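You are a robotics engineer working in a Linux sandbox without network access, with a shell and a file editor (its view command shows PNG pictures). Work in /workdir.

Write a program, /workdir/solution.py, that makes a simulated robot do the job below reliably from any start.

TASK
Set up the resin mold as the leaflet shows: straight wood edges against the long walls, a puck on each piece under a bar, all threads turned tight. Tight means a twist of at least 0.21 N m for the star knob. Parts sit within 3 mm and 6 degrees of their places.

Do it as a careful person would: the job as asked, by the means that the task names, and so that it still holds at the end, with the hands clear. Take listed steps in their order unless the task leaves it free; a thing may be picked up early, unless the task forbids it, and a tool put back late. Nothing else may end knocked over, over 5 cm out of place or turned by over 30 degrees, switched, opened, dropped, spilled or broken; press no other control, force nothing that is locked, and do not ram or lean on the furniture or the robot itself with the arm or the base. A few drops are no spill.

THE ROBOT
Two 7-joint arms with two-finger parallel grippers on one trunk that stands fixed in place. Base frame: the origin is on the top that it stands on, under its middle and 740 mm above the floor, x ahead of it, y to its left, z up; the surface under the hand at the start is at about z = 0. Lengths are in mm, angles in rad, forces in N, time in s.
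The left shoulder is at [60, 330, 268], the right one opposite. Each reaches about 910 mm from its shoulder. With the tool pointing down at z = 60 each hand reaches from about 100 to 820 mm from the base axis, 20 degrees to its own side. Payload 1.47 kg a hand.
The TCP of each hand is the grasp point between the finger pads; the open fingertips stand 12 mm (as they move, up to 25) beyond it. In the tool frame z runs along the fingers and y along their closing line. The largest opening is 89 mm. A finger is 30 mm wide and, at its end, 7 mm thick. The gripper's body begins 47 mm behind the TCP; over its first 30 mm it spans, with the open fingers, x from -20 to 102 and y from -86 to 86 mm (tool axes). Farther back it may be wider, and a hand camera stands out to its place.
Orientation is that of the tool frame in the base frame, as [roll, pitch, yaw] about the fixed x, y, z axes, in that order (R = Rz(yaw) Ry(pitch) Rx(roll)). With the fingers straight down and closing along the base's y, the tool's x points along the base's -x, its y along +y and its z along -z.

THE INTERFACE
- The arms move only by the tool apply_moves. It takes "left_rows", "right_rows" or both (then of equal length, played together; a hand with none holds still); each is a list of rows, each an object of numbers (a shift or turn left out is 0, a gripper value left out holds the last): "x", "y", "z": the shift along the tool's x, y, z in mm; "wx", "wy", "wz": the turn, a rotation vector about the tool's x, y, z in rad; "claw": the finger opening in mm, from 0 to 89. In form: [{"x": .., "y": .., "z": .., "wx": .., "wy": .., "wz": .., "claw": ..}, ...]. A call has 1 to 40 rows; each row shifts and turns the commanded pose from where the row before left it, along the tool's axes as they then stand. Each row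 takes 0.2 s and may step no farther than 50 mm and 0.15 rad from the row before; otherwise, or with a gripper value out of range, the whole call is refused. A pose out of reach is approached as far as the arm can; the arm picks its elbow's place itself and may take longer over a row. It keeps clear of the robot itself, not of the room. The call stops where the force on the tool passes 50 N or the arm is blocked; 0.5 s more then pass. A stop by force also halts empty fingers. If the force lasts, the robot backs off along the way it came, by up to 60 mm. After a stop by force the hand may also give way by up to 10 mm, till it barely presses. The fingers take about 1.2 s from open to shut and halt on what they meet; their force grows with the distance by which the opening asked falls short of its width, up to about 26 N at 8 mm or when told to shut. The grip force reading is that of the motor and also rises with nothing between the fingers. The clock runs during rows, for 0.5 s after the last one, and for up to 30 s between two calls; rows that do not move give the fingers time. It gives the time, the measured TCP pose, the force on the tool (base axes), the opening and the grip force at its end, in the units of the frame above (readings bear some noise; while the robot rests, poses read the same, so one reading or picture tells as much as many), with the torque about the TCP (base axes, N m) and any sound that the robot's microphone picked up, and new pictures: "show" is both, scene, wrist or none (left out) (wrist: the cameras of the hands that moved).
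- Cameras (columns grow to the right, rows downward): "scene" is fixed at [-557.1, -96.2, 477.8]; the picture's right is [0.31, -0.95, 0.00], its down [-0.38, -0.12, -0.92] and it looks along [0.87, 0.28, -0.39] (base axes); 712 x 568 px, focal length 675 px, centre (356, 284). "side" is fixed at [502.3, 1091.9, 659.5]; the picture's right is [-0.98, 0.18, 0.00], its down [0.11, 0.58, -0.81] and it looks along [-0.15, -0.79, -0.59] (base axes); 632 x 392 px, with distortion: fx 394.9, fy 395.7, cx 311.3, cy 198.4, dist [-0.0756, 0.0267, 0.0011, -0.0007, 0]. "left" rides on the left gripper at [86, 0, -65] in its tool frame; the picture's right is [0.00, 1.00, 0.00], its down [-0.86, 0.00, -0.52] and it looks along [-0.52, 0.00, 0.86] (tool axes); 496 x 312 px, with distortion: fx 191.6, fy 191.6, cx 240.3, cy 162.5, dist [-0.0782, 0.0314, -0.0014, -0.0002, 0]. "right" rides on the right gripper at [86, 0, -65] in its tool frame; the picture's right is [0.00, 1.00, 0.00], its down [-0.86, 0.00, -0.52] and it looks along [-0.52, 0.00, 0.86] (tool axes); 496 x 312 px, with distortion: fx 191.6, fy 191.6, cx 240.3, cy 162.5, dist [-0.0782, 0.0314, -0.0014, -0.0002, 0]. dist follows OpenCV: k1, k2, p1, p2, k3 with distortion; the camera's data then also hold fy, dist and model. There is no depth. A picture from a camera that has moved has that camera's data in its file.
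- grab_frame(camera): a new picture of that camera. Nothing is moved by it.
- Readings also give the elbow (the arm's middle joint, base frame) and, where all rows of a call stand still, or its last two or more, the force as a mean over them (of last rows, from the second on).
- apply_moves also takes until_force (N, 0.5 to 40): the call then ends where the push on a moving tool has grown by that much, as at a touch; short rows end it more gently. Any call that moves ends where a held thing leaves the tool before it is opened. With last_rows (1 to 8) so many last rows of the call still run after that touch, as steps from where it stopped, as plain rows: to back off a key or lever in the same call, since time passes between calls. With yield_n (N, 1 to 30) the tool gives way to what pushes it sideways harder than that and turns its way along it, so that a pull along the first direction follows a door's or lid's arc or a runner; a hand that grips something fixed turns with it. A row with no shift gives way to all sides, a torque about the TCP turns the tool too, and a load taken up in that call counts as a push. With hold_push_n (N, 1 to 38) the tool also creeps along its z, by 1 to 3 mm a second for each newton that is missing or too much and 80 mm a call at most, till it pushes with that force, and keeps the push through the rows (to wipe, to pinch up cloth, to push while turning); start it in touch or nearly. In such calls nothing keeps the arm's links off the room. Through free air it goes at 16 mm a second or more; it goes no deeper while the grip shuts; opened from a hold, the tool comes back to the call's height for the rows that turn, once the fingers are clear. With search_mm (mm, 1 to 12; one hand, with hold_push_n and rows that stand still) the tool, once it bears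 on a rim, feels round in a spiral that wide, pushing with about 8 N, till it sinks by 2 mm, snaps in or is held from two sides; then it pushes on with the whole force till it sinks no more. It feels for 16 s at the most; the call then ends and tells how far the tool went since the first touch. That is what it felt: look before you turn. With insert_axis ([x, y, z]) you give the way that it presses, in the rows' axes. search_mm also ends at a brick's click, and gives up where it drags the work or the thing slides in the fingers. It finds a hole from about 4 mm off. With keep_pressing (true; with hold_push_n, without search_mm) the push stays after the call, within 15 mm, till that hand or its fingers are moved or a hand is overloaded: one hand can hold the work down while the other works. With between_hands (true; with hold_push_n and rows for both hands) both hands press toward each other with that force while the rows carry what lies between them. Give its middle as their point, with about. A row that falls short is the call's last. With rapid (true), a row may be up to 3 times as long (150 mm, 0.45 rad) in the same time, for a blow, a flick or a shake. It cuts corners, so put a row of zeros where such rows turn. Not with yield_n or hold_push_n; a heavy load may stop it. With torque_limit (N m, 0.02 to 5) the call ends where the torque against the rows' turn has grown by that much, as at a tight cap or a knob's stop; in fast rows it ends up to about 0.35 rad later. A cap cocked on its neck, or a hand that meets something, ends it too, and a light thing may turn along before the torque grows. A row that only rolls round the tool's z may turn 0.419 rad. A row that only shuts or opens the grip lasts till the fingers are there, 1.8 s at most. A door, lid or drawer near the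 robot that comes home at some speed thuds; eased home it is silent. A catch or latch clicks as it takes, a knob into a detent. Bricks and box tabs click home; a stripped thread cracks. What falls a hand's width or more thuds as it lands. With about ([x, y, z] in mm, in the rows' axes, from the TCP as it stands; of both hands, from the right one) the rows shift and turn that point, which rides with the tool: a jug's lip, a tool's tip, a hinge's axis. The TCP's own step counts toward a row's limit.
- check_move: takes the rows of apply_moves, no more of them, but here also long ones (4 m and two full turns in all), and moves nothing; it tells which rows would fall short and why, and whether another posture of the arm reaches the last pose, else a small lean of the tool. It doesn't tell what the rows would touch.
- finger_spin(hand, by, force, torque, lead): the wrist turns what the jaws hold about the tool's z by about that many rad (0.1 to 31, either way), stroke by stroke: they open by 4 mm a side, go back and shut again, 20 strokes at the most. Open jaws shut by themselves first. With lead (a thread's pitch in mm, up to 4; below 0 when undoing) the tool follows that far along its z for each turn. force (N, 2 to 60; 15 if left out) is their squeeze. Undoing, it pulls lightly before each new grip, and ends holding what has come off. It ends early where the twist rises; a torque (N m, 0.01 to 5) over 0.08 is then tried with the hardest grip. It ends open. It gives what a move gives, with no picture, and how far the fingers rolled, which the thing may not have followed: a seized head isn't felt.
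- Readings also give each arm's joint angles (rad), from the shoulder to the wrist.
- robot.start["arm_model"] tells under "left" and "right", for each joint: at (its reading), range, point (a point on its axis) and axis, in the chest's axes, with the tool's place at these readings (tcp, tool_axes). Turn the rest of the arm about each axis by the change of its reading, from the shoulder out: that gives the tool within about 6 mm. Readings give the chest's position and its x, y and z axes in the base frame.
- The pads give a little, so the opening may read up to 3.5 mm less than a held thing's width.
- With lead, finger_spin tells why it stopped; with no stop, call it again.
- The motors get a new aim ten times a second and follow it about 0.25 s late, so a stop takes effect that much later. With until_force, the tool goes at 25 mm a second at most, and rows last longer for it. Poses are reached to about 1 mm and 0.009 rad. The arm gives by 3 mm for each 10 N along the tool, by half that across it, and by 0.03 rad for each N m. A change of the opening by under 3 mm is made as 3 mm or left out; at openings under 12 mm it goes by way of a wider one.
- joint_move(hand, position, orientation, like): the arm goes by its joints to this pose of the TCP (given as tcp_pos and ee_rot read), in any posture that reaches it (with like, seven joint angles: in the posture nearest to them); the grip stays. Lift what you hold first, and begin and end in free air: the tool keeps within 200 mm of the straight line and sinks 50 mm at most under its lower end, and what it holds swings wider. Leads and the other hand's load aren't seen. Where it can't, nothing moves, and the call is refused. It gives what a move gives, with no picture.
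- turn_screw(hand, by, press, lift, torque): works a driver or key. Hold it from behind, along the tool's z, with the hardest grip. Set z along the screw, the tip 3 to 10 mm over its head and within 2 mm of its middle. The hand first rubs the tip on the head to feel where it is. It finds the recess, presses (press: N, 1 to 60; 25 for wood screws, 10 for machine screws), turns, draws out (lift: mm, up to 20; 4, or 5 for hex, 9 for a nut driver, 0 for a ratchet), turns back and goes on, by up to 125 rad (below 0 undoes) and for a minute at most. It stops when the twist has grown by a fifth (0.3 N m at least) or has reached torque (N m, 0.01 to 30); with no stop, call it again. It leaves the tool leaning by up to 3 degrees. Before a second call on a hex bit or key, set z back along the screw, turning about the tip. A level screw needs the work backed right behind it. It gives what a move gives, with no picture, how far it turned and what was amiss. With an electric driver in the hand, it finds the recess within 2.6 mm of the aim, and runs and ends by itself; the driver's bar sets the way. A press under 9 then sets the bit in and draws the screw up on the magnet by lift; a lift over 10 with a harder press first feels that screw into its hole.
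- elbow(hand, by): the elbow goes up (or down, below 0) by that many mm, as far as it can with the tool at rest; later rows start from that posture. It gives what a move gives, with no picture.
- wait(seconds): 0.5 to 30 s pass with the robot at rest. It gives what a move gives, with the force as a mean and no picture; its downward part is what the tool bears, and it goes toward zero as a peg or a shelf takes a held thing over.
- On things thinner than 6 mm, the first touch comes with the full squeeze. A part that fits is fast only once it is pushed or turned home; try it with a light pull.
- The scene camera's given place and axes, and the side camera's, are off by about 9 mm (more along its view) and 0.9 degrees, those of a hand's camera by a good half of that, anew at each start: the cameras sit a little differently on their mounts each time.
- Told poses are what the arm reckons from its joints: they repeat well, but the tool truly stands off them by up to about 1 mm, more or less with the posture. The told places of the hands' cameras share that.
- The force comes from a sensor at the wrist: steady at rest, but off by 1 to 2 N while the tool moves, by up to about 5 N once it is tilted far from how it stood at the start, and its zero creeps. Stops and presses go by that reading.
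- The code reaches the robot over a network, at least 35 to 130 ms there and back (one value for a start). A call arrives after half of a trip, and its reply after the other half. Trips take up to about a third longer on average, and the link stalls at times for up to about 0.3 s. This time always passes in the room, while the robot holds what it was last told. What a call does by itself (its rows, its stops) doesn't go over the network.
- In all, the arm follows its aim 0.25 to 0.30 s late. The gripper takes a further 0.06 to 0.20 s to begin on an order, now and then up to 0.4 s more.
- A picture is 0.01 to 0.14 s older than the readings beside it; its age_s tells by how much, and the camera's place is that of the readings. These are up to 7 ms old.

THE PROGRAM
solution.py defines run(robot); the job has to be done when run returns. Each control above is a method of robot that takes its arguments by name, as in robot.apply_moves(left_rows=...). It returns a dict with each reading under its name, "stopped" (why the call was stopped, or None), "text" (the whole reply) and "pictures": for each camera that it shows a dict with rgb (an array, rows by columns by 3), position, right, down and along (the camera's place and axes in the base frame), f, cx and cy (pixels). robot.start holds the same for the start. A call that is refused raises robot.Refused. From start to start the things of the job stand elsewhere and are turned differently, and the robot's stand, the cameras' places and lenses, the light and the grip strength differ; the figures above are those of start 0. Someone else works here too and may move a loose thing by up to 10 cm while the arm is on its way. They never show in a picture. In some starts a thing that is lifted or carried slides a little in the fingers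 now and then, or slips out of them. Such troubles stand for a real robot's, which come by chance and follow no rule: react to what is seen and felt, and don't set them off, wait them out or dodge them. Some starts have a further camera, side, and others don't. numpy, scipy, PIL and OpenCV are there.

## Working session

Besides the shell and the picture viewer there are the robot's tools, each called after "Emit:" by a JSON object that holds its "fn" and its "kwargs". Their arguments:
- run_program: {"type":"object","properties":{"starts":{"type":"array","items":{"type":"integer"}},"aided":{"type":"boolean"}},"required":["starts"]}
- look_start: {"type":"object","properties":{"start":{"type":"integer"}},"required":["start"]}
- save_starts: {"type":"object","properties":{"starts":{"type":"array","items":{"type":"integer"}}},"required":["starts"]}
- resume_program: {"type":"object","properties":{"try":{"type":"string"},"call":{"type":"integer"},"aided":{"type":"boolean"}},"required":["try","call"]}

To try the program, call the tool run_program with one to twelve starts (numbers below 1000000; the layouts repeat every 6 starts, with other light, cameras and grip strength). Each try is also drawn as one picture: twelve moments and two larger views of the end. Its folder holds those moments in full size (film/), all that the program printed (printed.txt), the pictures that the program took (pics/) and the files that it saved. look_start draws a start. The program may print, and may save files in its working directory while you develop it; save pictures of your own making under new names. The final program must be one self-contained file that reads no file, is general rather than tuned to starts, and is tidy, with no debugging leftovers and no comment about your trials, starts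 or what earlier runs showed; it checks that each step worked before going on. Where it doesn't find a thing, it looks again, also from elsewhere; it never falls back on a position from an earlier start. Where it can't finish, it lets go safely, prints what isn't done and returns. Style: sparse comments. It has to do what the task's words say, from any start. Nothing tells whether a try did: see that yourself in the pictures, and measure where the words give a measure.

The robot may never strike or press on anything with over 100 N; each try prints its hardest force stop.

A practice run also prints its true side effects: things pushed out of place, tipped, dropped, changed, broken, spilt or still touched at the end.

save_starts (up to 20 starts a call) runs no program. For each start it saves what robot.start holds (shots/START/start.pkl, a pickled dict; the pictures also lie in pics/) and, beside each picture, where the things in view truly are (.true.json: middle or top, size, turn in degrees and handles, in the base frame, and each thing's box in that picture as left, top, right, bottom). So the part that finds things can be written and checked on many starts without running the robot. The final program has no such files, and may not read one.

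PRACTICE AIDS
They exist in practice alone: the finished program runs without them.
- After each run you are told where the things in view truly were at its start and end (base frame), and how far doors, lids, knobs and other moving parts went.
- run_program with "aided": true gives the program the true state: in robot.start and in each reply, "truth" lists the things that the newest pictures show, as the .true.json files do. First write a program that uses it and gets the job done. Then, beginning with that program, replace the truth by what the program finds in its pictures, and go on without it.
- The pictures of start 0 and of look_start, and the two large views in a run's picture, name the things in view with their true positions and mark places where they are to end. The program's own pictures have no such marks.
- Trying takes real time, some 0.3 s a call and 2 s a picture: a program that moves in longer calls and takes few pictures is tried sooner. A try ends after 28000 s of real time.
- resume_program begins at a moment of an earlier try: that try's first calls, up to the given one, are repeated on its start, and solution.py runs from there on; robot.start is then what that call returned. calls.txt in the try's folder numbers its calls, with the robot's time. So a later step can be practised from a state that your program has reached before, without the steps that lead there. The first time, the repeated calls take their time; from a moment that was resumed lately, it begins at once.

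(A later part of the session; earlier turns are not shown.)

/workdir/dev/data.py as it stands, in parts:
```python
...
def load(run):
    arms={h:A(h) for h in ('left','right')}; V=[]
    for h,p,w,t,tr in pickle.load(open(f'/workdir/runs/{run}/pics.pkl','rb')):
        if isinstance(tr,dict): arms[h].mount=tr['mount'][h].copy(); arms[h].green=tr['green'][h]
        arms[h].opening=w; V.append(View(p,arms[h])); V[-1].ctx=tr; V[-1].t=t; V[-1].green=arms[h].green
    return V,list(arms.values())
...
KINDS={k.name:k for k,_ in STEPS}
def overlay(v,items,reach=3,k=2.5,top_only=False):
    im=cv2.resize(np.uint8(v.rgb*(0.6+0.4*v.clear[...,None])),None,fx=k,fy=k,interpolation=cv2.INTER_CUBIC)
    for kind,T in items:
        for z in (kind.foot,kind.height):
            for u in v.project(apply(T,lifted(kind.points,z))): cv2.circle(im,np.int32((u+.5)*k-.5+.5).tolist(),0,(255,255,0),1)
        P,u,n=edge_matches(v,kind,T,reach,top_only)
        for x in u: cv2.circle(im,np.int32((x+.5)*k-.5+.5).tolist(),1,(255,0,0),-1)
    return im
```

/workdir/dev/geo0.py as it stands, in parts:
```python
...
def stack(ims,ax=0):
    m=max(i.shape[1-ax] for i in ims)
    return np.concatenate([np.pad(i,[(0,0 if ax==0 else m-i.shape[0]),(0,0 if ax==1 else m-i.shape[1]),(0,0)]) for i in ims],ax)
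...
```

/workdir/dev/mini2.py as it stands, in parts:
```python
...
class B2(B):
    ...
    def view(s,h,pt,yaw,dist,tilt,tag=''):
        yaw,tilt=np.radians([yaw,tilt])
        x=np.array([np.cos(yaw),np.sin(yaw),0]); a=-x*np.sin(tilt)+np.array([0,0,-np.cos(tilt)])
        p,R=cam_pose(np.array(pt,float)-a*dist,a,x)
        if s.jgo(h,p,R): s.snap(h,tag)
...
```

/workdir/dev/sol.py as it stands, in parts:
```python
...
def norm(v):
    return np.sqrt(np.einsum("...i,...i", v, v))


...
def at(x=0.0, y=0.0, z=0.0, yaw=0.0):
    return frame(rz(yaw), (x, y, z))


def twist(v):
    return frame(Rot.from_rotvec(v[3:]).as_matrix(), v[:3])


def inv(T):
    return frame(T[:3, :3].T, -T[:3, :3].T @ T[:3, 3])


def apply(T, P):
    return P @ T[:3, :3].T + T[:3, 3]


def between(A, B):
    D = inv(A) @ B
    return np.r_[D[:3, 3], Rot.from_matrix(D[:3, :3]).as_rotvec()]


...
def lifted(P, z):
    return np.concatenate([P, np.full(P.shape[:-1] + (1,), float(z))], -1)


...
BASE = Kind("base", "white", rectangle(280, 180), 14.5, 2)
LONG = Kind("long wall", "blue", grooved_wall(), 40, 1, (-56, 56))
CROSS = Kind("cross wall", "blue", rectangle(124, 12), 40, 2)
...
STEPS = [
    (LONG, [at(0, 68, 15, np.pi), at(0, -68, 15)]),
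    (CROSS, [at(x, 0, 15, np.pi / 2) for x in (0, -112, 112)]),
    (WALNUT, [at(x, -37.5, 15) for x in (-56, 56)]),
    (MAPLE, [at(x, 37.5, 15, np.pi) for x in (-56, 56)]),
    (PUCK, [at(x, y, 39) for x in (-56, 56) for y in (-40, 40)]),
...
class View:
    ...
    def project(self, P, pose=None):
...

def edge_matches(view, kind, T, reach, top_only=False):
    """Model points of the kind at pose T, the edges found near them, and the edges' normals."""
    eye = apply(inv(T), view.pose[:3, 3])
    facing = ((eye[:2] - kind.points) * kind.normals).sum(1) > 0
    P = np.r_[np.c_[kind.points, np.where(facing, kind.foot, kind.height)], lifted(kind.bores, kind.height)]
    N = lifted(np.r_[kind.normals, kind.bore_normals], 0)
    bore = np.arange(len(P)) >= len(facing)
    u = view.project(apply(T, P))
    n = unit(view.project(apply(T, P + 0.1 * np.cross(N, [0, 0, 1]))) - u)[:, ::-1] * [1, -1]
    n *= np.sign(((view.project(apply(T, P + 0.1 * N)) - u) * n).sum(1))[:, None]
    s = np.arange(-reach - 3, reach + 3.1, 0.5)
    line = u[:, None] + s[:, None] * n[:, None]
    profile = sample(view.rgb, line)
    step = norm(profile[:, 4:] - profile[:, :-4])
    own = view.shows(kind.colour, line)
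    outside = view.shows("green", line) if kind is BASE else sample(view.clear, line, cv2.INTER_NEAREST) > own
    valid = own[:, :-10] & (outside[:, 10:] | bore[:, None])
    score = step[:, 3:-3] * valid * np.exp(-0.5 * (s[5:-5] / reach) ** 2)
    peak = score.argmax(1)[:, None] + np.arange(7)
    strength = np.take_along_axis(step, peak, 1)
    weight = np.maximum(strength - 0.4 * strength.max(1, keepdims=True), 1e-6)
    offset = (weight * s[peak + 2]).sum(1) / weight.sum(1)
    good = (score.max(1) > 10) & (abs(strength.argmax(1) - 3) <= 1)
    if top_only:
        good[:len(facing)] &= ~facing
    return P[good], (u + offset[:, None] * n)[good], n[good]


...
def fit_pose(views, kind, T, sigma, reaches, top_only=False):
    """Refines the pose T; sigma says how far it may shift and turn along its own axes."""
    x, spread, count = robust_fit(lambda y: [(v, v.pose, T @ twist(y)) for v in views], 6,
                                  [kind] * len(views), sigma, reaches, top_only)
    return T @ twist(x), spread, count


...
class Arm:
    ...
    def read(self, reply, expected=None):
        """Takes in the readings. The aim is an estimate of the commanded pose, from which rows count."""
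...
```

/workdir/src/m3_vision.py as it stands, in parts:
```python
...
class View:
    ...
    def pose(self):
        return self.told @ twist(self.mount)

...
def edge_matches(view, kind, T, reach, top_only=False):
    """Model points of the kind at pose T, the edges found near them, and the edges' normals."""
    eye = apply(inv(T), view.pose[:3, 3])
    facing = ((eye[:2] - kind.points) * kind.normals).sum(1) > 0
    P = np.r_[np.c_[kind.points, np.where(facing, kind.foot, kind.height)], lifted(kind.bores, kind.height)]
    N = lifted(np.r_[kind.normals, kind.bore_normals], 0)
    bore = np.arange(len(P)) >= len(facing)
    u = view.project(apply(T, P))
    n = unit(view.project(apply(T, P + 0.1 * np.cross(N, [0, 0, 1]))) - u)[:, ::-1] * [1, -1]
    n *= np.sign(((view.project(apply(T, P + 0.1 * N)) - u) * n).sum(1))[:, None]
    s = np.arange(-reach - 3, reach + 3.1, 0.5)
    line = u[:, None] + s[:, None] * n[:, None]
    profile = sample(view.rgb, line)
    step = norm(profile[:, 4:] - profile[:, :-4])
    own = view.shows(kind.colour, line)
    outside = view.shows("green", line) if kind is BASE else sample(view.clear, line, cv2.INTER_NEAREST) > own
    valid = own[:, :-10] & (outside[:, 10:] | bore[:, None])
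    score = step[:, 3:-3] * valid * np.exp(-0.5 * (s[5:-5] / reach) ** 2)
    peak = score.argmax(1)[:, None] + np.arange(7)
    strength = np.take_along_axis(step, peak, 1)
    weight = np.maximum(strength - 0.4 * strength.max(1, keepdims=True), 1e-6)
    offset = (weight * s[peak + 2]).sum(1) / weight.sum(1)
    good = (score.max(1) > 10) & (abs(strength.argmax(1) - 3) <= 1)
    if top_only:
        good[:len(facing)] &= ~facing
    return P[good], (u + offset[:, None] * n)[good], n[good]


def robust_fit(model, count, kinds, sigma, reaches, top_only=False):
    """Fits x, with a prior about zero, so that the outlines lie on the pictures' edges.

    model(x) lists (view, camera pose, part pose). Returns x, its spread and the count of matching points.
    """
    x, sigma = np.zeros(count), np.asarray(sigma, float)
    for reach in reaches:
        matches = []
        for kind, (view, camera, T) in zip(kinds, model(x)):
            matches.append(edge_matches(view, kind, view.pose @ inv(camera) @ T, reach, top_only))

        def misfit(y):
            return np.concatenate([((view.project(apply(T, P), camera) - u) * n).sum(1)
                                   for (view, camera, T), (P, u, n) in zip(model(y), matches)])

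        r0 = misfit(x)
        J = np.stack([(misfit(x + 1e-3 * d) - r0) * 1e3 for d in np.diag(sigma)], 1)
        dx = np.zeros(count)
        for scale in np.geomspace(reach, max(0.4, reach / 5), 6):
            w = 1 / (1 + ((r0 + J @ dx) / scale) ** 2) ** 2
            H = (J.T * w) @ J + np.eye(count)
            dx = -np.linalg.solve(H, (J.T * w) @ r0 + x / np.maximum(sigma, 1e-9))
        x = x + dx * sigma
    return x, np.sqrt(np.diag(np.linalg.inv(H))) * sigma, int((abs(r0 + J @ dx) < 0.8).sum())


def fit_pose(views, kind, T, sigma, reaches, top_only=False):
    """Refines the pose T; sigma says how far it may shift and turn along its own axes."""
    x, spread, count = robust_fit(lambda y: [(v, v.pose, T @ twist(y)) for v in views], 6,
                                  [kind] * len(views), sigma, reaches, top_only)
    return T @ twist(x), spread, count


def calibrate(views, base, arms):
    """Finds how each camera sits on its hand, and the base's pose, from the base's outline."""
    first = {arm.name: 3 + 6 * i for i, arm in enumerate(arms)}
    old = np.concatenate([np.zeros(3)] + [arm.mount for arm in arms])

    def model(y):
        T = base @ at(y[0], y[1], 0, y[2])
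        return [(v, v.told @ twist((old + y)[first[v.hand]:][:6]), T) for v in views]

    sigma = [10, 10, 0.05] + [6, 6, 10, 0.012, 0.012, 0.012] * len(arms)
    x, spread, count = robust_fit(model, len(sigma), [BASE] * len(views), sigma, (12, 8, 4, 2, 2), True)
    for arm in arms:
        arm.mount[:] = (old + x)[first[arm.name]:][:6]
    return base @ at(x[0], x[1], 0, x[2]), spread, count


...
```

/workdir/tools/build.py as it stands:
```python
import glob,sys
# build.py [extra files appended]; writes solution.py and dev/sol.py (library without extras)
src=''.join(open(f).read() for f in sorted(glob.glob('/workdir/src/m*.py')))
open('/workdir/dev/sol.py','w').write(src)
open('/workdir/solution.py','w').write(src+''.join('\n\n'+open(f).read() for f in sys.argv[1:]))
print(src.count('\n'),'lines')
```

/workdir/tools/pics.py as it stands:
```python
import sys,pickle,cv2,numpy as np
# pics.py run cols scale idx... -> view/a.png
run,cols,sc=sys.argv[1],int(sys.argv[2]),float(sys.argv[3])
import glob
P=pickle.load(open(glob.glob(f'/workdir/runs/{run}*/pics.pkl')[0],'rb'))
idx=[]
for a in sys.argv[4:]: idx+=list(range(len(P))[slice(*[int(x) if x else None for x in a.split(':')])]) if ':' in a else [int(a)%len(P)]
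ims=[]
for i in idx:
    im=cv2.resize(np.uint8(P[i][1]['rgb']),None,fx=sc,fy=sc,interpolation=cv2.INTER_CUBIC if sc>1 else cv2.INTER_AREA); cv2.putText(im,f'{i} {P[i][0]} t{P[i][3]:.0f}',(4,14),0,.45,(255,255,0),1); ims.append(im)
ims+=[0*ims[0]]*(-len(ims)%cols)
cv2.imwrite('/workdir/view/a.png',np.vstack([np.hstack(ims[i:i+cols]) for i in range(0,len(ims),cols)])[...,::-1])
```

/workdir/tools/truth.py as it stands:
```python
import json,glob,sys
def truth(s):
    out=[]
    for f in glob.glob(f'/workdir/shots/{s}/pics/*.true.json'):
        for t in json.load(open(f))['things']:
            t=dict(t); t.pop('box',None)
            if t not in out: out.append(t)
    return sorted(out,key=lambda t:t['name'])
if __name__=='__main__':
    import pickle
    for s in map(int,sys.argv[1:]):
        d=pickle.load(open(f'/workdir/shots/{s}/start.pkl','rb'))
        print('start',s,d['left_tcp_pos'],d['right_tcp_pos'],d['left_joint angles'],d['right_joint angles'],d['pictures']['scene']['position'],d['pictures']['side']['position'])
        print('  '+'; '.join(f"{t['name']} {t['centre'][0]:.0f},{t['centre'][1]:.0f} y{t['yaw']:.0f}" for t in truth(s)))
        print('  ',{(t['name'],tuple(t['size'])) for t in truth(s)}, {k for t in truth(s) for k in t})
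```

View /workdir/view/a.png

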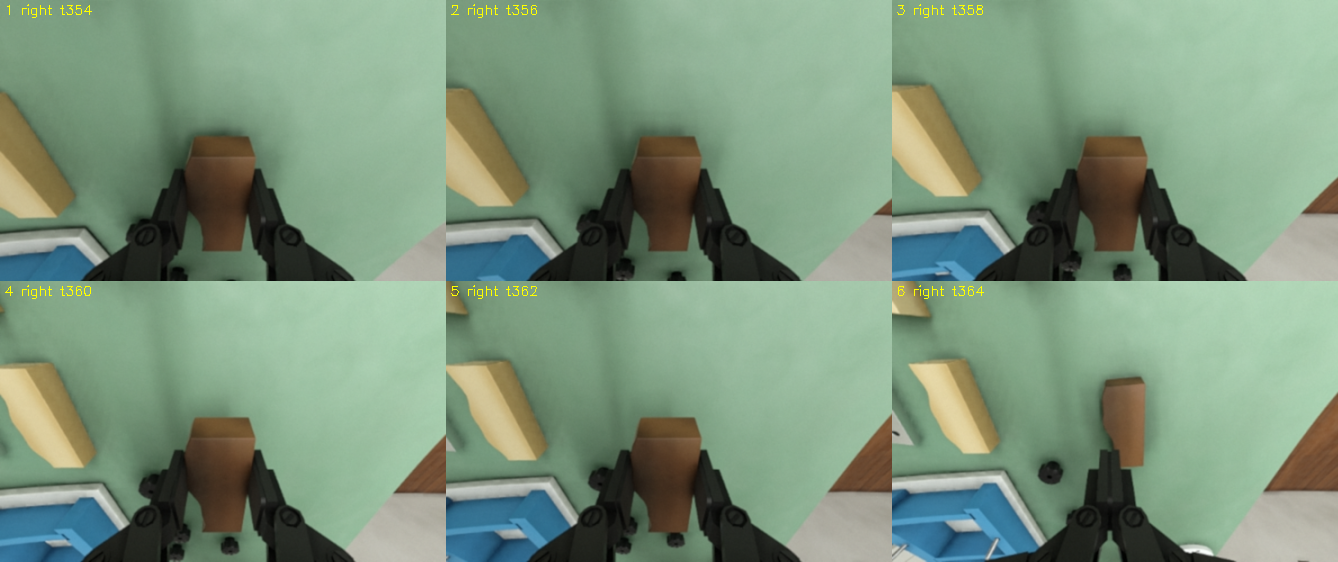

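```bash
cd /workdir; grep -n "" runs/017_start3/printed.txt | sed -n 2,62p | cut -c1-110; cd dev; cat > t1.py <<'E'
from data import *
V,arms=load('017_start3')
for i,v in enumerate(V):
    if i>=20: print(i,v.hand,round(v.t),v.tool[:3,3].round(1),(v.ctx['held'][v.hand] or [None])[0], v.ctx['stack'][-3:])
E
python t1.py
```

```text
2:@ 43 19 long wall right [158.  47.] -> [ 483. -104.] slot 0.0 1.9 1.6
3:   held [-0.96  0.09 -0.79 -0.21  4.81  4.3 ] [0.27 0.16 0.25] 136
4:   base [-0.24 -0.36  0.01  0.    0.03 -3.14] [0.65 0.4  0.48] 97
5:   off [-0.64 -0.66 -0.   -3.81 -6.81 -4.05]
6:   held [ 0.09 -0.02  0.09  0.03 -0.35 -0.02] [0.26 0.16 0.24] 138
7:   base [-0.04  0.31 -0.12  0.02  0.   -0.41] [0.69 0.43 0.46] 94
8:   off [ 0.22  0.18  0.    1.42 -0.47 -4.42]
9:   left -0.3 [ 1.2 -0.2 -1.8]
10:   base [-0.11 -0.48  0.1  -0.06 -0.    0.36] [0.66 0.4  0.48] 100
11:   left at [-1.34  0.5   0.    0.    0.    0.83] 258
12:@ 61 24 long wall right [118.  -6.] -> [ 395. -208.] slot 0.5 2.2 1.7
13:   held [-0.16 -0.07  0.67  0.15  0.46  3.07] [0.18 0.16 0.19] 136
14:   base [-0.98  0.44  0.31  0.05  0.03 -3.49] [0.59 0.42 0.44] 131
15:   off [ 0.82  0.96  0.   -1.45 -2.45 -9.94]
16:   held [ 0.01  0.03 -0.04 -0.1  -0.35 -0.63] [0.18 0.16 0.19] 135
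17:   base [-0.85 -0.13  0.26  0.05  0.09 -0.77] [0.48 0.44 0.41] 121
18:   off [ 1.18 -0.45  0.   -1.55 -0.11 -1.08]
19:   left 63.4 [ 1.4 -0.3 -1.3]
20:   left 63.2 [ 1.3 -1.  -1. ]
21:   held [-0.06 -0.01  0.05  0.01  2.63 -0.55] [0.18 0.16 0.19] 133
22:   base [-0.16  0.06 -0.02 -0.01 -0.03 -0.19] [0.45 0.43 0.41] 129
23:   off [-1.5  -0.17 -0.   -0.55 -4.75 -0.72]
24:   left 62.3 [ 0.2 -0.3 -1.9]
25:   left 0.3 [ 0.1  0.  -1.8]
26:   base [-0.03  0.14 -0.44 -0.02  0.29  2.01] [0.41 0.16 0.19] 197
27:   left at [ 2.14 -0.02  0.    0.    0.   -7.36] 268
28:@ 85 30 cross wall right [158. 116.] -> [352. -82.] slot 0.0 1.6 1.5
29:   held [-0.8   0.19 -1.6  -0.51 16.45  2.31] [0.31 0.29 0.52] 39
30:   base [ 1.81  0.42  0.4  -0.47 -0.07  2.18] [0.16 0.11 0.18] 278
31:   off [ -0.91  -2.12  -0.01   1.05 -20.45   2.85]
32:   held [-0.11 -0.01 -0.13  0.02  2.83 -0.  ] [2.73 0.29 0.83] 34
33:   base [ 0.23  0.32  0.34 -0.22 -0.04  0.13] [0.16 0.13 0.2 ] 147
34:   off [ 0.43  0.03  0.01  1.18 -0.29 -5.04]
35:   left 34.9 [-0.3 -0.4 -0.8]
36:   left -1.3 [ 0.4  0.1 -0.2]
37:   base [-0.49  0.25  0.56 -0.3   0.09 -8.95] [0.2  0.12 0.22] 269
38:   left at [-1.24 -0.69  0.    0.    0.    9.58] 87
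39:@ 104 35 cross wall right [267.  58.] -> [ 439. -155.] slot 0.0 1.6 1.4
40:   held [-1.45  0.19 -1.39 -0.49 17.56  2.4 ] [0.31 0.3  0.52] 38
41:   base [-0.84  0.14  0.68 -0.21  0.22 -1.13] [0.19 0.11 0.19] 255
42:   off [ -1.23   0.08  -0.02   1.11 -19.57  -3.19]
43:   held [ 0.81 -0.04 -2.64  0.14  6.52 -0.53] [2.71 0.28 0.85] 36
44:   base [ 0.11  0.43  0.59 -0.32 -0.01 -0.35] [0.19 0.1  0.15] 203
45:   off [  1.01   0.15   0.02  -3.92 -10.08  -3.04]
46:   left 37.7 [-0.4 -0.8 -0.4]
47:   left 3.0 [-0.3 -0.4  0.1]
48:   base [-0.41  0.5   1.14 -0.33 -0.39 11.43] [0.23 0.12 0.26] 240
49:   left at [-0.51 -1.05  0.    0.    0.   -7.81] 91
50:@ 123 40 cross wall right [271.   4.] -> [ 524. -226.] slot 0.0 1.5 1.5
51:   held [-1.17  0.21 -1.54 -0.51 14.99  1.9 ] [0.31 0.29 0.5 ] 40
52:   base [ 0.65 -0.22  1.39 -0.28  0.05  1.06] [0.15 0.12 0.2 ] 239
53:   off [ -0.74  -1.64  -0.01   1.06 -11.99   0.45]
54:   held [-0.32  0.   -0.19 -0.    0.5  -0.47] [0.33 0.29 0.51] 39
55:   base [ 0.08  0.27  1.18 -0.34 -0.05 -0.67] [0.15 0.16 0.22] 183
56:   off [-0.11 -0.6  -0.    1.06 -1.49  0.23]
57:   left 36.2 [ 0.2  0.  -0.3]
58:   left 35.4 [-0.5 -0.2  0.4]
59:   left 36.1 [-1.5 -2.   1.4]
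60:   held [ 0.38 -0.04  0.12  0.11 -0.65 -0.3 ] [0.3  0.29 0.5 ] 40
61:   base [ 0.29 -0.65  0.94 -0.17 -0.17 11.93] [0.17 0.16 0.25] 184
62:   off [-1.13 -0.95 -0.02 -4.14 -2.86  9.46]
20 right 124 [159.2  46.7  78. ] None ['look', 'look', 'rows']
21 right 138 [ 481.7 -104.5  147.3] long wall ['look', 'look', 'rows']
22 right 140 [ 482.1 -102.9  126.1] long wall ['look', 'look', 'rows']
23 right 153 [ 481.7 -103.1  147.8] None ['look', 'look', 'rows']
24 right 162 [128.4 -19.2 147.7] None ['look', 'look', 'rows']
25 right 166 [129.2 -18.9  78.5] None ['look', 'look', 'rows']
26 right 175 [ 407.2 -218.6  147.2] long wall ['look', 'look', 'rows']
27 right 178 [ 406.7 -217.2  125. ] long wall ['look', 'look', 'rows']
28 right 186 [ 405.4 -216.4  132.6] long wall ['look', 'look', 'rows']
29 right 200 [ 406.4 -217.9  146.7] None ['look', 'look', 'rows']
30 right 207 [158.1 115.  146.6] None ['look', 'look', 'rows']
31 right 212 [158.9 115.8  78.4] None ['look', 'look', 'rows']
32 right 222 [351.8 -81.3 147.1] cross wall ['look', 'look', 'rows']
33 right 226 [354.7 -81.9 103.3] cross wall ['look', 'look', 'rows']
34 right 240 [354.4 -82.6 148.3] None ['look', 'look', 'rows']
35 right 245 [265.7  58.6 147. ] None ['look', 'look', 'rows']
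36 right 249 [264.9  59.2  78.5] None ['look', 'look', 'rows']
37 right 258 [ 439.  -154.4  147.2] cross wall ['look', 'look', 'rows']
38 right 262 [ 440.2 -153.3  102.5] cross wall ['look', 'look', 'rows']
39 right 275 [ 439.5 -153.6  154.6] None ['look', 'look', 'rows']
40 right 280 [269.8   4.2 146.9] None ['look', 'look', 'rows']
41 right 284 [269.6   3.9  79.1] None ['look', 'look', 'rows']
42 right 294 [ 523.9 -225.5  146.6] cross wall ['look', 'look', 'rows']
43 right 297 [ 525.5 -225.3  103.6] cross wall ['look', 'look', 'rows']
44 right 307 [ 525.8 -225.   111. ] cross wall ['look', 'look', 'rows']
45 right 315 [ 527.5 -224.5  110.8] cross wall ['look', 'look', 'rows']
46 right 322 [ 525.8 -223.9  111.6] cross wall ['look', 'look', 'rows']
47 right 336 [ 525.4 -225.4  148.6] None ['look', 'look', 'rows']
48 right 342 [ 442.5 -478.6  139. ] None ['look', 'look', 'rows']
49 right 346 [ 443.  -477.8   70.8] None ['look', 'look', 'rows']
```

```bash
cd /workdir/dev; cat > t1.py <<'E'
from data import *
V,arms=load('017_start3')
ims=[]
for i in (41,42,43):
    v=V[i]; c=v.ctx; h=c['held'][v.hand]
    items=[(CROSS,v.tool@h[1])] if h else [(KINDS[n],T) for n,T,s in c['parts'] if n=='cross wall' and s is None]
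    if h: items+=[(KINDS[n],T) for n,T,s in c['parts'] if n=='long wall']
    im=overlay(v,items,3,5)
    ims.append(im[5*40:5*240,5*200:5*290])
cv2.imwrite('../view/a.png',np.hstack(ims)[...,::-1])
E
python t1.py
```

```text
(no output)
```

View /workdir/view/a.png

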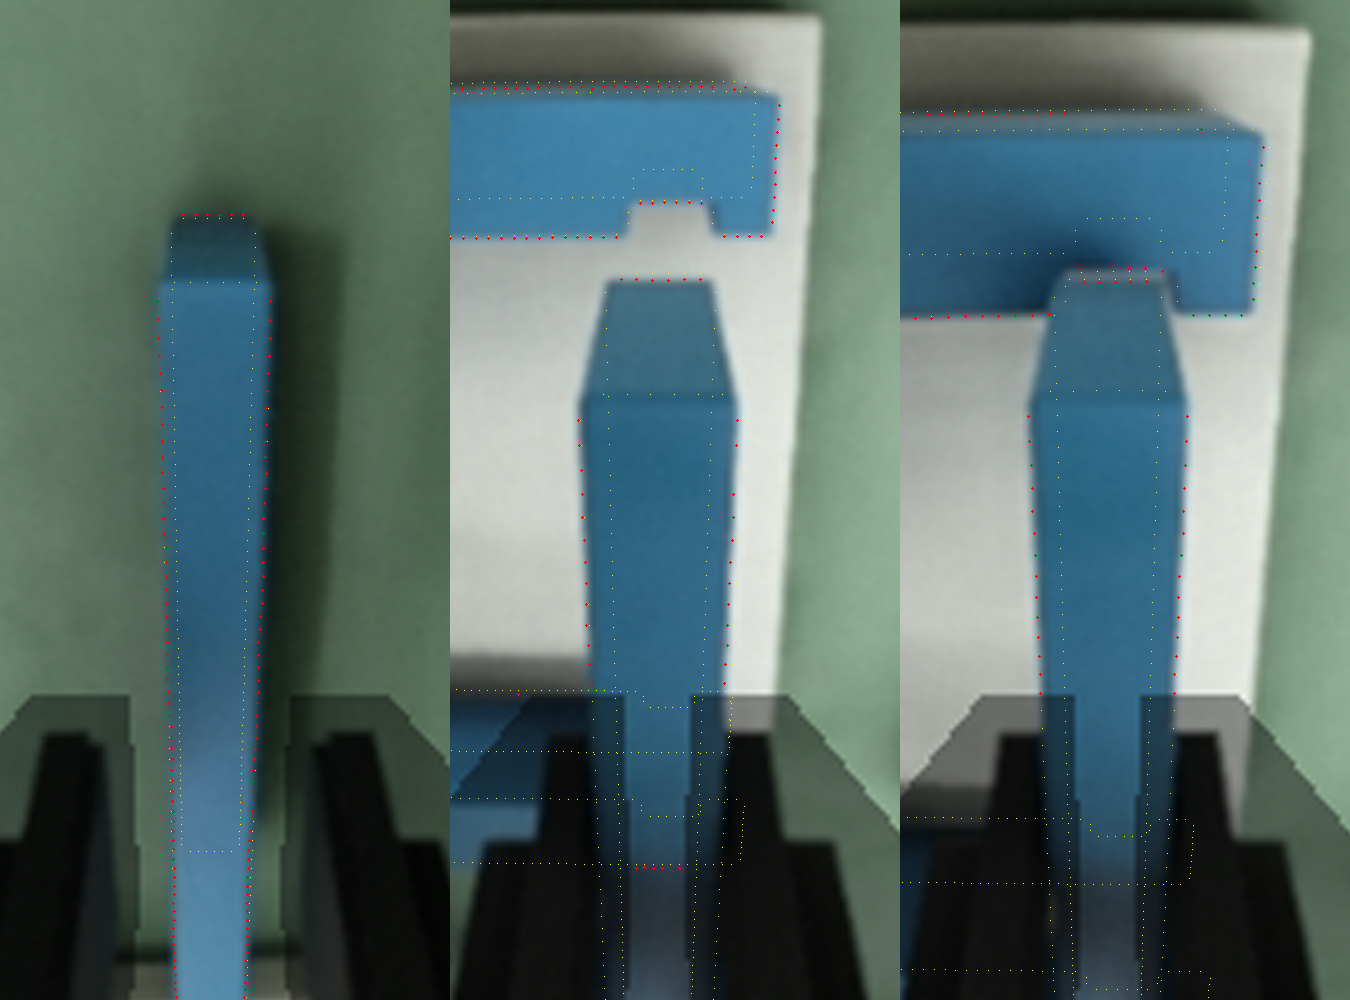

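```bash
cd /workdir/dev; cat > t1.py <<'E'
from data import *
V,arms=load('017_start3')
ims=[]
for i in (31,32,36,37,41,42):
    v=V[i]; c=v.ctx; h=c['held'][v.hand]
    T=v.tool@h[1] if h else min((T for n,T,s in c['parts'] if n=='cross wall' and s is None),key=lambda T:norm(T[:2,3]-v.tool[:2,3]))
    if not h: T=fit_pose([v],CROSS,T,[3,3,0,0,0,.04],(4,2,2))[0]
    P,u,n=edge_matches(v,CROSS,T,3)
    r=((u-v.project(apply(T,P)))*n).sum(1)
    X=apply(inv(v.tool)@T,P)
    print(i)
    for name,m in (('far',X[:,0]>60),('near',X[:,0]<-60),('L',(abs(X[:,0])<60)&(X[:,1]<0)),('R',(abs(X[:,0])<60)&(X[:,1]>0))):
        print('  ',name,r[m].round(1)[::2])
    if h: ims.append(overlay(v,[(CROSS,T)],3,6)[6*200:,6*215:6*275])
cv2.imwrite('../view/a.png',np.hstack(ims)[...,::-1])
E
python t1.py
```

```text
31
   far [-0.3  0.  -0.  -0.1]
   near [-0.6 -0.7 -0.7]
   L [-0.1 -0.1  0.1 -0.1 -0.2 -0.1 -0.1 -0.1 -0.2 -0.3 -0.3 -0.2 -0.1 -0.1 -0.2 -0.1 -0.1 -0.1 -0.3 -0.2 -0.4 -0.1 -0.  -0.1 -0.1 -0.1 -0.1 -0.1 -0.1 -0.  -0.1]
   R [-0.6 -0.3 -0.2 -0.2 -0.2 -0.3 -0.4 -0.5 -0.3 -0.2 -0.2 -0.2 -0.3 -0.2  0.1  0.1  0.1 -0.1 -0.  -0.1 -0.3 -0.3 -0.1 -0.2 -0.1 -0.3 -0.2 -0.2 -0.3 -0.4 -0.3]
32
   far [-1.5 -0.5 -0.5 -0.5]
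   near [-1.  -0.7 -0.6]
   L [0.4 0.2 0.3 0.2 0.3 0.2]
   R [-0.9 -1.4 -1.4 -1.4 -1.5 -1.6]
36
   far [0.5 0.  0.1]
   near [-0.4  0.1  0.1 -0.1]
   L [-0.2 -0.3 -0.2 -0.1 -0.1 -0.1 -0.4 -0.1 -0.1 -0.  -0.1 -0.4 -0.5 -0.7 -1.  -0.8 -0.3 -0.4 -0.3 -0.6 -0.6 -0.6 -0.4 -0.2 -0.1 -0.  -0.3 -0.3 -0.5 -0.4 -0.5]
   R [-0.4 -0.4 -0.4 -0.6 -0.6 -0.4 -0.5 -0.5 -0.5 -0.3 -0.5 -0.6 -0.4 -0.4 -0.2 -0.3 -0.2 -0.1 -0.1  0.  -0.  -0.2 -0.2  0.1 -0.1 -0.2 -0.2 -0.2 -0.1 -0.2 -0.3]
37
   far [-1.5 -1.7 -1.7 -1.7]
   near [-0.1  0.   0. ]
   L [0.4 0.2 0.3 0.3 0.4 0.3]
   R [-0.9 -1.4 -1.4 -1.4 -1.5 -1.6]
41
   far [-0.2  0.2  0.1 -0. ]
   near [0.  0.1 0.1]
   L [ 0.1  0.  -0.1 -0.1 -0.1 -0.1 -0.  -0.5 -0.3 -0.2 -0.1 -0.1  0.   0.  -0.6 -0.5 -0.4 -0.5 -0.4 -0.5 -0.4 -0.4 -0.4 -0.2 -0.1  0.1  0.1  0.  -0.  -0.1 -0.2]
   R [ 0.2 -0.2 -0.2 -0.3 -0.1 -0.2 -0.4 -0.5 -0.6 -0.5 -0.5 -0.4 -0.1 -0.1 -0.2 -0.1  0.  -0.  -0.  -0.1  0.   0.2  0.3  0.1 -0.1  0.1 -0.2 -0.2 -0.3 -0.2 -0.2]
42
   far [-1.5 -1.2 -1.3 -1.2]
   near [-0.5 -0.5 -0.6]
   L [0.4 0.2 0.2 0.2 0.4 0.3]
   R [-1.3 -1.2 -1.4 -1.5 -1.3 -1.4]
```

View /workdir/view/a.png

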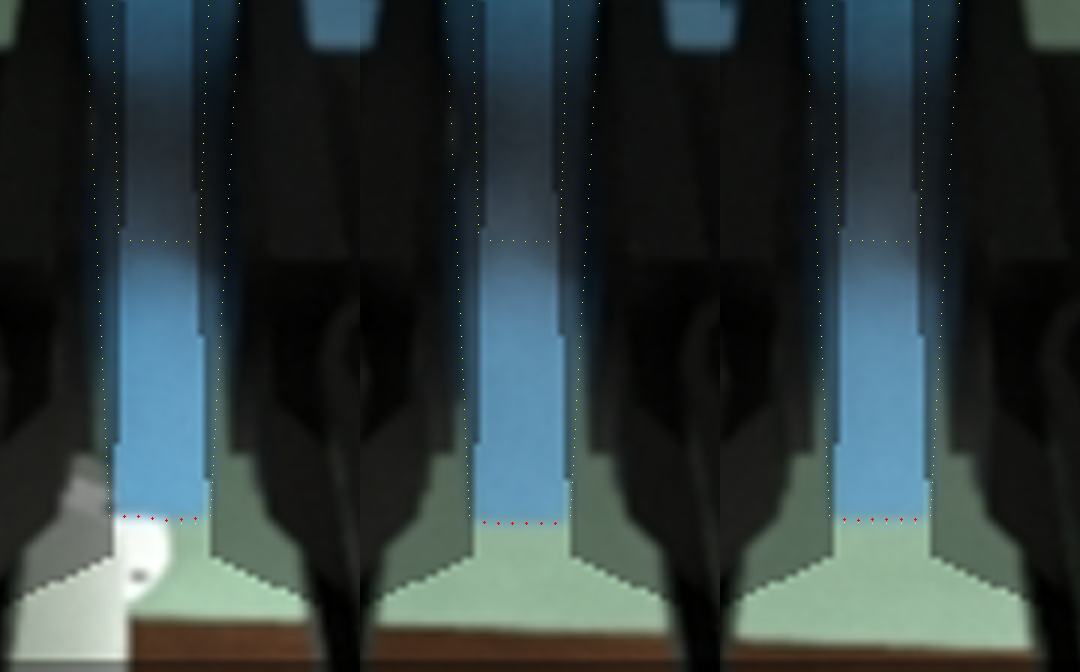

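```bash
cd /workdir; sed -i 's/    step = norm(profile\[:, 4:\] - profile\[:, :-4\])/    step = norm(profile[:, 4:] - profile[:, :-4])\n    light = (profile \/ 255) ** GAMMA/; s/    strength = np.take_along_axis(step, peak, 1)/    strength = np.take_along_axis(norm(light[:, 4:] - light[:, :-4]), peak, 1)/; s/^def edge_matches/GAMMA = 1.0\n\n\ndef edge_matches/' src/m3_vision.py; python tools/build.py; cd dev; head -20 fake.py; cat > t1.py <<'E'
from data import *
import sol
V,arms=load('017_start3')
for g in (1,1.6,2.2,3):
    sol.GAMMA=g; print('gamma',g)
    for i in (31,32,36,37,41,42):
        v=V[i]; c=v.ctx; h=c['held'][v.hand]
        T=v.tool@h[1] if h else min((T for n,T,s in c['parts'] if n=='cross wall' and s is None),key=lambda T:norm(T[:2,3]-v.tool[:2,3]))
        if not h: T=fit_pose([v],CROSS,T,[3,3,0,0,0,.04],(4,2,2))[0]
        P,u,n=edge_matches(v,CROSS,T,3)
        r=((u-v.project(apply(T,P)))*n).sum(1)
        X=apply(inv(v.tool)@T,P)
        print(i,[(name,int(m.sum()),round(float(np.median(r[m])),2)) for name,m in (('far',X[:,0]>60),('near',X[:,0]<-60),('L',(abs(X[:,0])<60)&(X[:,1]<0)),('R',(abs(X[:,0])<60)&(X[:,1]>0)))])
E
python t1.py
```

```text
1377 lines
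"""Offline stand-in robot: kinematics, crude contacts, flat rendering."""
import sys,pickle; sys.path.insert(0,'/workdir/tools'); sys.path.insert(0,'/workdir/dev')
from sol import *
from truth import truth
NAMES={'mold base':BASE,'long wall':LONG,'cross wall':CROSS,'walnut piece':WALNUT,'maple piece':MAPLE,'red puck':PUCK,'clamp bar':BAR}
COL={BASE:(205,200,188),LONG:(35,105,150),CROSS:(35,105,150),WALNUT:(92,58,36),MAPLE:(205,172,112),PUCK:(170,32,26),BAR:(185,182,175),KNOB:(42,40,40)}
def true_parts(T):
    out=[]
    for t in T:
        k=NAMES.get(t['name'])
        if k: out.append(Part(k,at(*t['centre'][:2],t['centre'][2]-t['size'][2]/2,np.radians(t['yaw']+(90 if k in(CROSS,BAR) else 0)))))
    return out
def overlap(a,b,gap):
    return min(b.kind.distance(apply(inv(b.pose)@a.pose,lifted(a.kind.points,3))).min(),a.kind.distance(apply(inv(a.pose)@b.pose,lifted(b.kind.points,3))).min())<gap
class Layout: pass
def layout(n):
    """n<6: the practice layouts; else random ones of the same family."""
    rng=np.random.default_rng(n); L=Layout(); src=n%6
    P=true_parts(truth(src)); base=[p for p in P if p.kind is BASE][0]; P=[p for p in P if p is not base]
    th=np.radians(45 if src==3 else -45)   # direction of the room wall
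gamma 1
31 [('far', 8, -0.03), ('near', 6, -0.66), ('L', 61, -0.13), ('R', 61, -0.23)]
32 [('far', 8, -0.5), ('near', 6, -0.69), ('L', 12, 0.25), ('R', 11, -1.43)]
36 [('far', 6, 0.05), ('near', 8, 0.02), ('L', 61, -0.31), ('R', 61, -0.28)]
37 [('far', 8, -1.74), ('near', 6, 0.03), ('L', 12, 0.32), ('R', 11, -1.41)]
41 [('far', 8, 0.06), ('near', 6, 0.1), ('L', 61, -0.13), ('R', 61, -0.14)]
42 [('far', 8, -1.23), ('near', 6, -0.53), ('L', 12, 0.25), ('R', 11, -1.37)]
gamma 1.6
31 [('far', 8, -0.1), ('near', 6, -0.6), ('L', 57, -0.19), ('R', 60, -0.29)]
32 [('far', 8, -0.4), ('near', 6, -0.64), ('L', 12, 0.43), ('R', 12, -1.3)]
36 [('far', 6, -0.01), ('near', 8, -0.06), ('L', 57, -0.54), ('R', 58, -0.3)]
37 [('far', 8, -1.59), ('near', 6, 0.07), ('L', 12, 0.48), ('R', 11, -1.28)]
41 [('far', 8, 0.04), ('near', 6, 0.14), ('L', 60, -0.31), ('R', 58, -0.25)]
42 [('far', 8, -1.1), ('near', 6, -0.49), ('L', 12, 0.44), ('R', 12, -1.2)]
gamma 2.2
31 [('far', 8, -0.1), ('near', 6, -0.58), ('L', 41, -0.77), ('R', 58, -0.11)]
32 [('far', 8, -0.28), ('near', 6, -0.66), ('L', 11, 0.53), ('R', 12, -1.22)]
36 [('far', 5, -0.07), ('near', 8, -0.08), ('L', 52, -1.07), ('R', 51, -0.15)]
37 [('far', 8, -1.49), ('near', 6, 0.1), ('L', 11, 0.6), ('R', 11, -1.2)]
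41 [('far', 7, 0.12), ('near', 6, 0.17), ('L', 56, -0.53), ('R', 50, -0.34)]
42 [('far', 8, -1.02), ('near', 6, -0.47), ('L', 10, 0.56), ('R', 12, -1.08)]
gamma 3
31 [('far', 4, 0.21), ('near', 6, -0.64), ('L', 24, -1.0), ('R', 56, -0.03)]
32 [('far', 8, -0.14), ('near', 6, -0.67), ('L', 8, 0.67), ('R', 12, -1.1)]
36 [('far', 4, 0.23), ('near', 8, -0.14), ('L', 43, -1.34), ('R', 46, -0.25)]
37 [('far', 8, -1.38), ('near', 6, 0.1), ('L', 6, 0.77), ('R', 11, -1.1)]
41 [('far', 7, 0.12), ('near', 6, 0.35), ('L', 53, -0.05), ('R', 41, -1.09)]
42 [('far', 8, -0.93), ('near', 6, -0.46), ('L', 8, 0.7), ('R', 12, -0.97)]
```

```bash
cd /workdir; python - <<'E'
import re
p='src/m3_vision.py'; s=open(p).read()
s=s.replace("GAMMA = 1.0\n\n\n","").replace("\n    light = (profile / 255) ** GAMMA","").replace("np.take_along_axis(norm(light[:, 4:] - light[:, :-4]), peak, 1)","np.take_along_axis(step, peak, 1)")
old=s[s.index("        r0 = misfit(x)"):s.index("def fit_pose")]
new='''        # Blur moves all edges of an outline in or out alike; that is fitted too.
        r0 = misfit(x)
        blur = 0.3 * np.repeat(np.eye(len(matches)), [len(m[0]) for m in matches], 0)
        J = np.c_[np.stack([(misfit(x + 1e-3 * d) - r0) * 1e3 for d in np.diag(sigma)], 1), blur]
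        dx, prior = np.zeros((2, J.shape[1]))
        prior[:count] = x / np.maximum(sigma, 1e-9)
        for scale in np.geomspace(reach, max(0.4, reach / 5), 6):
            w = 1 / (1 + ((r0 + J @ dx) / scale) ** 2) ** 2
            H = (J.T * w) @ J + np.eye(len(dx))
            dx = -np.linalg.solve(H, (J.T * w) @ r0 + prior)
        x = x + dx[:count] * sigma
    return x, np.sqrt(np.diag(np.linalg.inv(H)))[:count] * sigma, int((abs(r0 + J @ dx) < 0.8).sum())


'''
s=s.replace(old,new); open(p,'w').write(s)
E
python tools/build.py; cd dev; cat > t1.py <<'E'
from data import *
V,arms=load('017_start3')
S=np.array([1,1,1,1e3,1e3,1e3])
np.set_printoptions(precision=2)
prev={}
for i in (21,22,26,27,28,32,33,37,38,42,43,44,45,46):
    v=V[i]; c=v.ctx; n,H=c['held'][v.hand]; k=KINDS[n]
    if i in(21,26,32,37,42): H0=H
    T=v.tool@H0
    a=fit_pose([v],k,T,[3,.5,2.5,.004,.05,.008],(12,6,3,2)); b=fit_pose([v],k,T,[.4,.4,.3,.002,.002,.004],(3,2,2))
    print(i,n,between(T,a[0])*S,a[2],between(T,b[0])*S,b[2])
B=V[20].ctx['base']
for i in list(range(10,18))+[21,22,23,26,27,28,29,32,33,34,37,38,39,42,43,44,45,46,47]:
    v=V[i]; slots=STEPS[0][1][:(i>=23)+(i>=29)]
    def model(y):
        T=B@twist(y[:6])
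        return [(v,v.pose,T)]+[(v,v.pose,T@s@at(y[6+3*j],y[7+3*j],0,y[8+3*j])) for j,s in enumerate(slots)]
    x,sp,c=robust_fit(model,6+3*len(slots),[BASE]+[LONG]*len(slots),[1,1,.6,.001,.001,.01]+[.4,.4,.005]*len(slots),(6,3,2),True)
    print(i,v.hand,x[:3],round(x[5]*1e3,1),sp[:3],c,(x[6:].reshape(-1,3)*[1,1,1e3]).ravel())
E
python t1.py
```

```text
1376 lines
21 long wall [-0.75  0.09 -0.63 -0.25  2.83  4.19] 130 [-0.27  0.09 -0.14 -0.09 -0.17  3.67] 128
22 long wall [-0.77  0.07 -0.6  -0.21  3.54  4.23] 137 [-0.3   0.08 -0.16 -0.09  0.15  3.87] 136
26 long wall [-0.21 -0.07  0.61  0.16  0.95  3.09] 136 [-0.21 -0.06  0.35  0.06 -0.24  2.96] 136
27 long wall [-0.17 -0.03  0.6   0.06  0.26  2.4 ] 136 [-0.2  -0.02  0.34  0.02 -0.46  2.26] 135
28 long wall [-0.26 -0.04  0.65  0.09  3.2   1.88] 133 [-0.17 -0.03  0.25  0.03 -0.37  1.69] 125
32 cross wall [-0.66  0.2  -1.34 -0.52 13.65  2.24] 39 [-0.07  0.23 -0.12 -0.22 -0.07  1.21] 38
33 cross wall [-0.05  0.18 -1.2  -0.44 18.47  2.37] 34 [ 0.06  0.23 -0.14 -0.23 -0.    1.12] 31
37 cross wall [-1.32  0.19 -1.15 -0.49 14.87  2.44] 38 [-0.31  0.26  0.03 -0.26  0.2   1.23] 31
38 cross wall [ 0.63  0.16 -3.17 -0.37 21.6   1.6 ] 34 [-0.   -0.11 -0.01  0.11  0.02 -0.48] 13
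42 cross wall [-1.02  0.21 -1.27 -0.52 12.22  1.85] 38 [-0.24  0.25 -0.1  -0.25 -0.15  1.12] 37
43 cross wall [-1.26  0.18 -1.31 -0.46 10.57  1.86] 37 [-0.02  0.23 -0.1  -0.22  0.05  1.09] 32
44 cross wall [-0.91  0.13 -1.24 -0.32 10.07  1.83] 38 [-0.2   0.18 -0.12 -0.17 -0.2   0.88] 38
45 cross wall [-1.24  0.13 -1.33 -0.32  8.62  1.6 ] 37 [ 0.03  0.17 -0.13 -0.16 -0.01  0.8 ] 32
46 cross wall [-0.95  0.13 -1.24 -0.33  9.23  1.7 ] 37 [-0.14  0.17 -0.12 -0.17 -0.15  0.84] 37
10 left [-0.26  0.75  0.54] -0.5 [0.17 0.12 0.46] 244 []
11 right [-0.84 -1.84 -0.15] 1.4 [0.13 0.11 0.38] 239 []
12 right [ 1.32 -0.76  0.04] 1.3 [0.17 0.12 0.46] 238 []
13 right [ 0.95  0.99 -0.05] 2.0 [0.14 0.1  0.38] 253 []
14 right [-1.29  0.37  0.02] 1.5 [0.17 0.12 0.46] 239 []
15 right [ 0.   -0.31  0.06] 2.6 [1.   0.75 0.57] 25 []
16 right [-0.   -0.35 -0.1 ] -3.3 [1.   0.78 0.57] 18 []
17 right [0. 0. 0.] 0.0 [1.  1.  0.6] 0 []
21 right [-0.24 -0.36  0.01] -3.1 [0.72 0.44 0.51] 97 []
22 right [-0.2  -0.04 -0.08] -3.5 [0.75 0.46 0.5 ] 94 []
23 right [ 0.23 -0.84 -0.08] -3.5 [0.47 0.29 0.42] 355 [-0.1   0.17  1.42]
26 right [-0.47 -0.18 -0.16] -3.9 [0.57 0.52 0.45] 142 [ 0.12  0.03 -1.86]
27 right [-0.88 -0.48  0.02] -3.5 [0.61 0.55 0.43] 120 [ 0.14  0.08 -2.38]
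28 right [-0.62 -0.54 -0.1 ] -4.1 [0.57 0.53 0.45] 130 [ 0.1   0.09 -2.09]
29 right [-0.8  -0.16 -0.48] -4.7 [0.41 0.23 0.35] 465 [ 0.1   0.31 -2.06 -0.06  0.1  -7.94]
32 right [-0.52 -0.27  0.09] -1.2 [0.19 0.32 0.29] 316 [ 0.57 -0.02 -0.95 -0.07 -0.09 -6.38]
33 right [-0.33  0.07  0.13] 0.4 [0.21 0.36 0.3 ] 167 [ 0.44 -0.04 -2.66 -0.02 -0.04  0.1 ]
34 right [-0.5   0.1   0.11] -6.2 [0.2  0.34 0.31] 311 [ 0.09 -0.18 -5.89 -0.03 -0.15 -3.22]
37 right [-0.8   0.42 -0.15] -8.7 [0.24 0.29 0.24] 282 [ 0.08  0.06 -4.65  0.02 -0.02 -4.31]
38 right [-0.68  0.62 -0.17] -7.8 [0.23 0.27 0.16] 232 [ 0.11 -0.1  -5.39  0.04 -0.17 -4.67]
39 right [-0.85  0.87 -0.08] -6.3 [0.24 0.28 0.26] 283 [-0.06 -0.32  5.55 -0.13 -0.12 -6.91]
42 right [-1.03  0.88  0.38] -3.0 [0.26 0.33 0.32] 260 [-0.03 -0.25  2.64 -0.1  -0.11 -4.43]
43 right [-1.    1.11  0.33] -3.5 [0.25 0.38 0.34] 194 [-0.13 -0.28  2.14 -0.07 -0.1  -4.28]
44 right [-0.55  0.65  0.38] 1.9 [0.26 0.36 0.33] 201 [-0.26 -0.19  8.85 -0.07 -0.07 -4.16]
45 right [-0.49  0.56  0.34] 2.0 [0.26 0.36 0.32] 199 [-0.27 -0.19  9.22 -0.07 -0.09 -3.93]
46 right [-0.72  0.59  0.37] 2.5 [0.26 0.36 0.32] 207 [-0.25 -0.19  8.58 -0.05 -0.09 -3.8 ]
47 right [-0.96  0.22  0.14] 2.5 [0.27 0.34 0.33] 253 [ 0.27 -0.19  6.92  0.03 -0.15 -5.34]
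```

```bash
cd /workdir; python - <<'E'
p='src/m3_vision.py'; s=open(p).read()
old=s[s.index("def edge_matches"):s.index("    u = view.project(apply(T, P))\n    n = unit")]
new='''def edge_matches(view, kind, T, reach, edges="outline"):
    """Model points of the kind at pose T, the edges found near them, and the edges' normals.

    edges is "outline", "top" for the upper part of that, or "all" to add the creases within it.
    """
    eye = apply(inv(T), view.pose[:3, 3])
    facing = ((eye[:2] - kind.points) * kind.normals).sum(1) > 0
    groups = [(kind.points[~facing], kind.normals[~facing], kind.height, False),
              (kind.bores, kind.bore_normals, kind.height, True),
              (kind.points[facing], kind.normals[facing], kind.foot, False),
              (kind.points[facing], kind.normals[facing], kind.height, True)]
    groups = groups[:2 + ("top", "outline", "all").index(edges)]
    P = np.concatenate([lifted(points, z) for points, _, z, _ in groups])
    N = lifted(np.concatenate([group[1] for group in groups]), 0)
    inner = np.concatenate([np.full(len(group[0]), group[3]) for group in groups])
'''
s=s.replace(old,new).replace("(outside[:, 10:] | bore[:, None])","(outside[:, 10:] | inner[:, None])").replace("    if top_only:\n        good[:len(facing)] &= ~facing\n","")
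s=s.replace("top_only=False",'edges="outline"').replace("top_only","edges").replace("(12, 8, 4, 2, 2), True)",'(12, 8, 4, 2, 2), "top")')
open(p,'w').write(s)
E
sed -i 's/top_only=False/edges="outline"/; s/top_only/edges/' dev/data.py
python tools/build.py; cd dev; cat > t1.py <<'E'
from data import *
V,arms=load('017_start3')
S=np.array([1,1,1,1e3,1e3,1e3])
np.set_printoptions(precision=2)
prev={}
for i in (21,22,26,27,28,32,33,37,38,42,43,44,45,46):
    v=V[i]; c=v.ctx; n,H=c['held'][v.hand]; k=KINDS[n]
    if i in(21,26,32,37,42): H0=H
    T=v.tool@H0
    a=fit_pose([v],k,T,[3,.5,2.5,.004,.05,.008],(12,6,3,2),'all'); b=fit_pose([v],k,T,[.4,.4,.3,.002,.002,.004],(3,2,2),'all')
    print(i,n,between(T,a[0])*S,a[2],between(T,b[0])*S,b[2])
E
python t1.py; cd ..;  python tools/pics.py 017 2 1.4 37 38
```

```text
1382 lines
21 long wall [-0.75  0.09 -0.61 -0.24  2.91  4.16] 132 [-0.28  0.09 -0.13 -0.09 -0.12  3.69] 131
22 long wall [-0.77  0.07 -0.58 -0.2   3.77  4.23] 138 [-0.3   0.08 -0.15 -0.08  0.18  3.89] 138
26 long wall [-0.21 -0.07  0.6   0.14  0.98  3.09] 138 [-0.21 -0.07  0.38  0.08 -0.18  2.97] 138
27 long wall [-0.17 -0.03  0.6   0.06  0.28  2.42] 137 [-0.2  -0.02  0.36  0.03 -0.41  2.26] 137
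28 long wall [-0.26 -0.04  0.65  0.09  3.22  1.88] 134 [-0.17 -0.03  0.3   0.04 -0.23  1.69] 128
32 cross wall [-0.37  0.17 -0.65 -0.47  0.16  2.33] 44 [-0.1   0.23 -0.11 -0.22 -0.32  1.25] 43
33 cross wall [-1.3   0.18 -1.35 -0.44  9.35  2.2 ] 38 [-0.13  0.23 -0.12 -0.22 -0.38  1.14] 38
37 cross wall [-1.02  0.2  -0.45 -0.5   2.82  2.42] 43 [-0.56  0.25  0.04 -0.25 -0.36  1.24] 42
38 cross wall [-1.48  0.15 -3.43 -0.34  5.44  1.8 ] 40 [-0.06 -0.12  0.01  0.11 -0.08 -0.49] 19
42 cross wall [-1.07  0.21 -1.39 -0.51 14.31  1.92] 46 [ 0.2   0.24 -0.12 -0.24  0.42  1.14] 37
43 cross wall [-1.09  0.18 -0.85 -0.47  2.52  1.87] 43 [-0.46  0.23 -0.06 -0.23 -0.75  1.05] 42
44 cross wall [-0.6   0.13 -0.42 -0.32 -3.71  1.62] 44 [-0.22  0.18 -0.12 -0.18 -0.22  0.84] 37
45 cross wall [-1.07  0.13 -0.88 -0.35  0.99  1.44] 43 [-0.52  0.17 -0.04 -0.16 -0.77  0.81] 43
46 cross wall [-0.74  0.13 -0.56 -0.34 -2.54  1.44] 43 [-0.35  0.18 -0.08 -0.17 -0.52  0.83] 38
```

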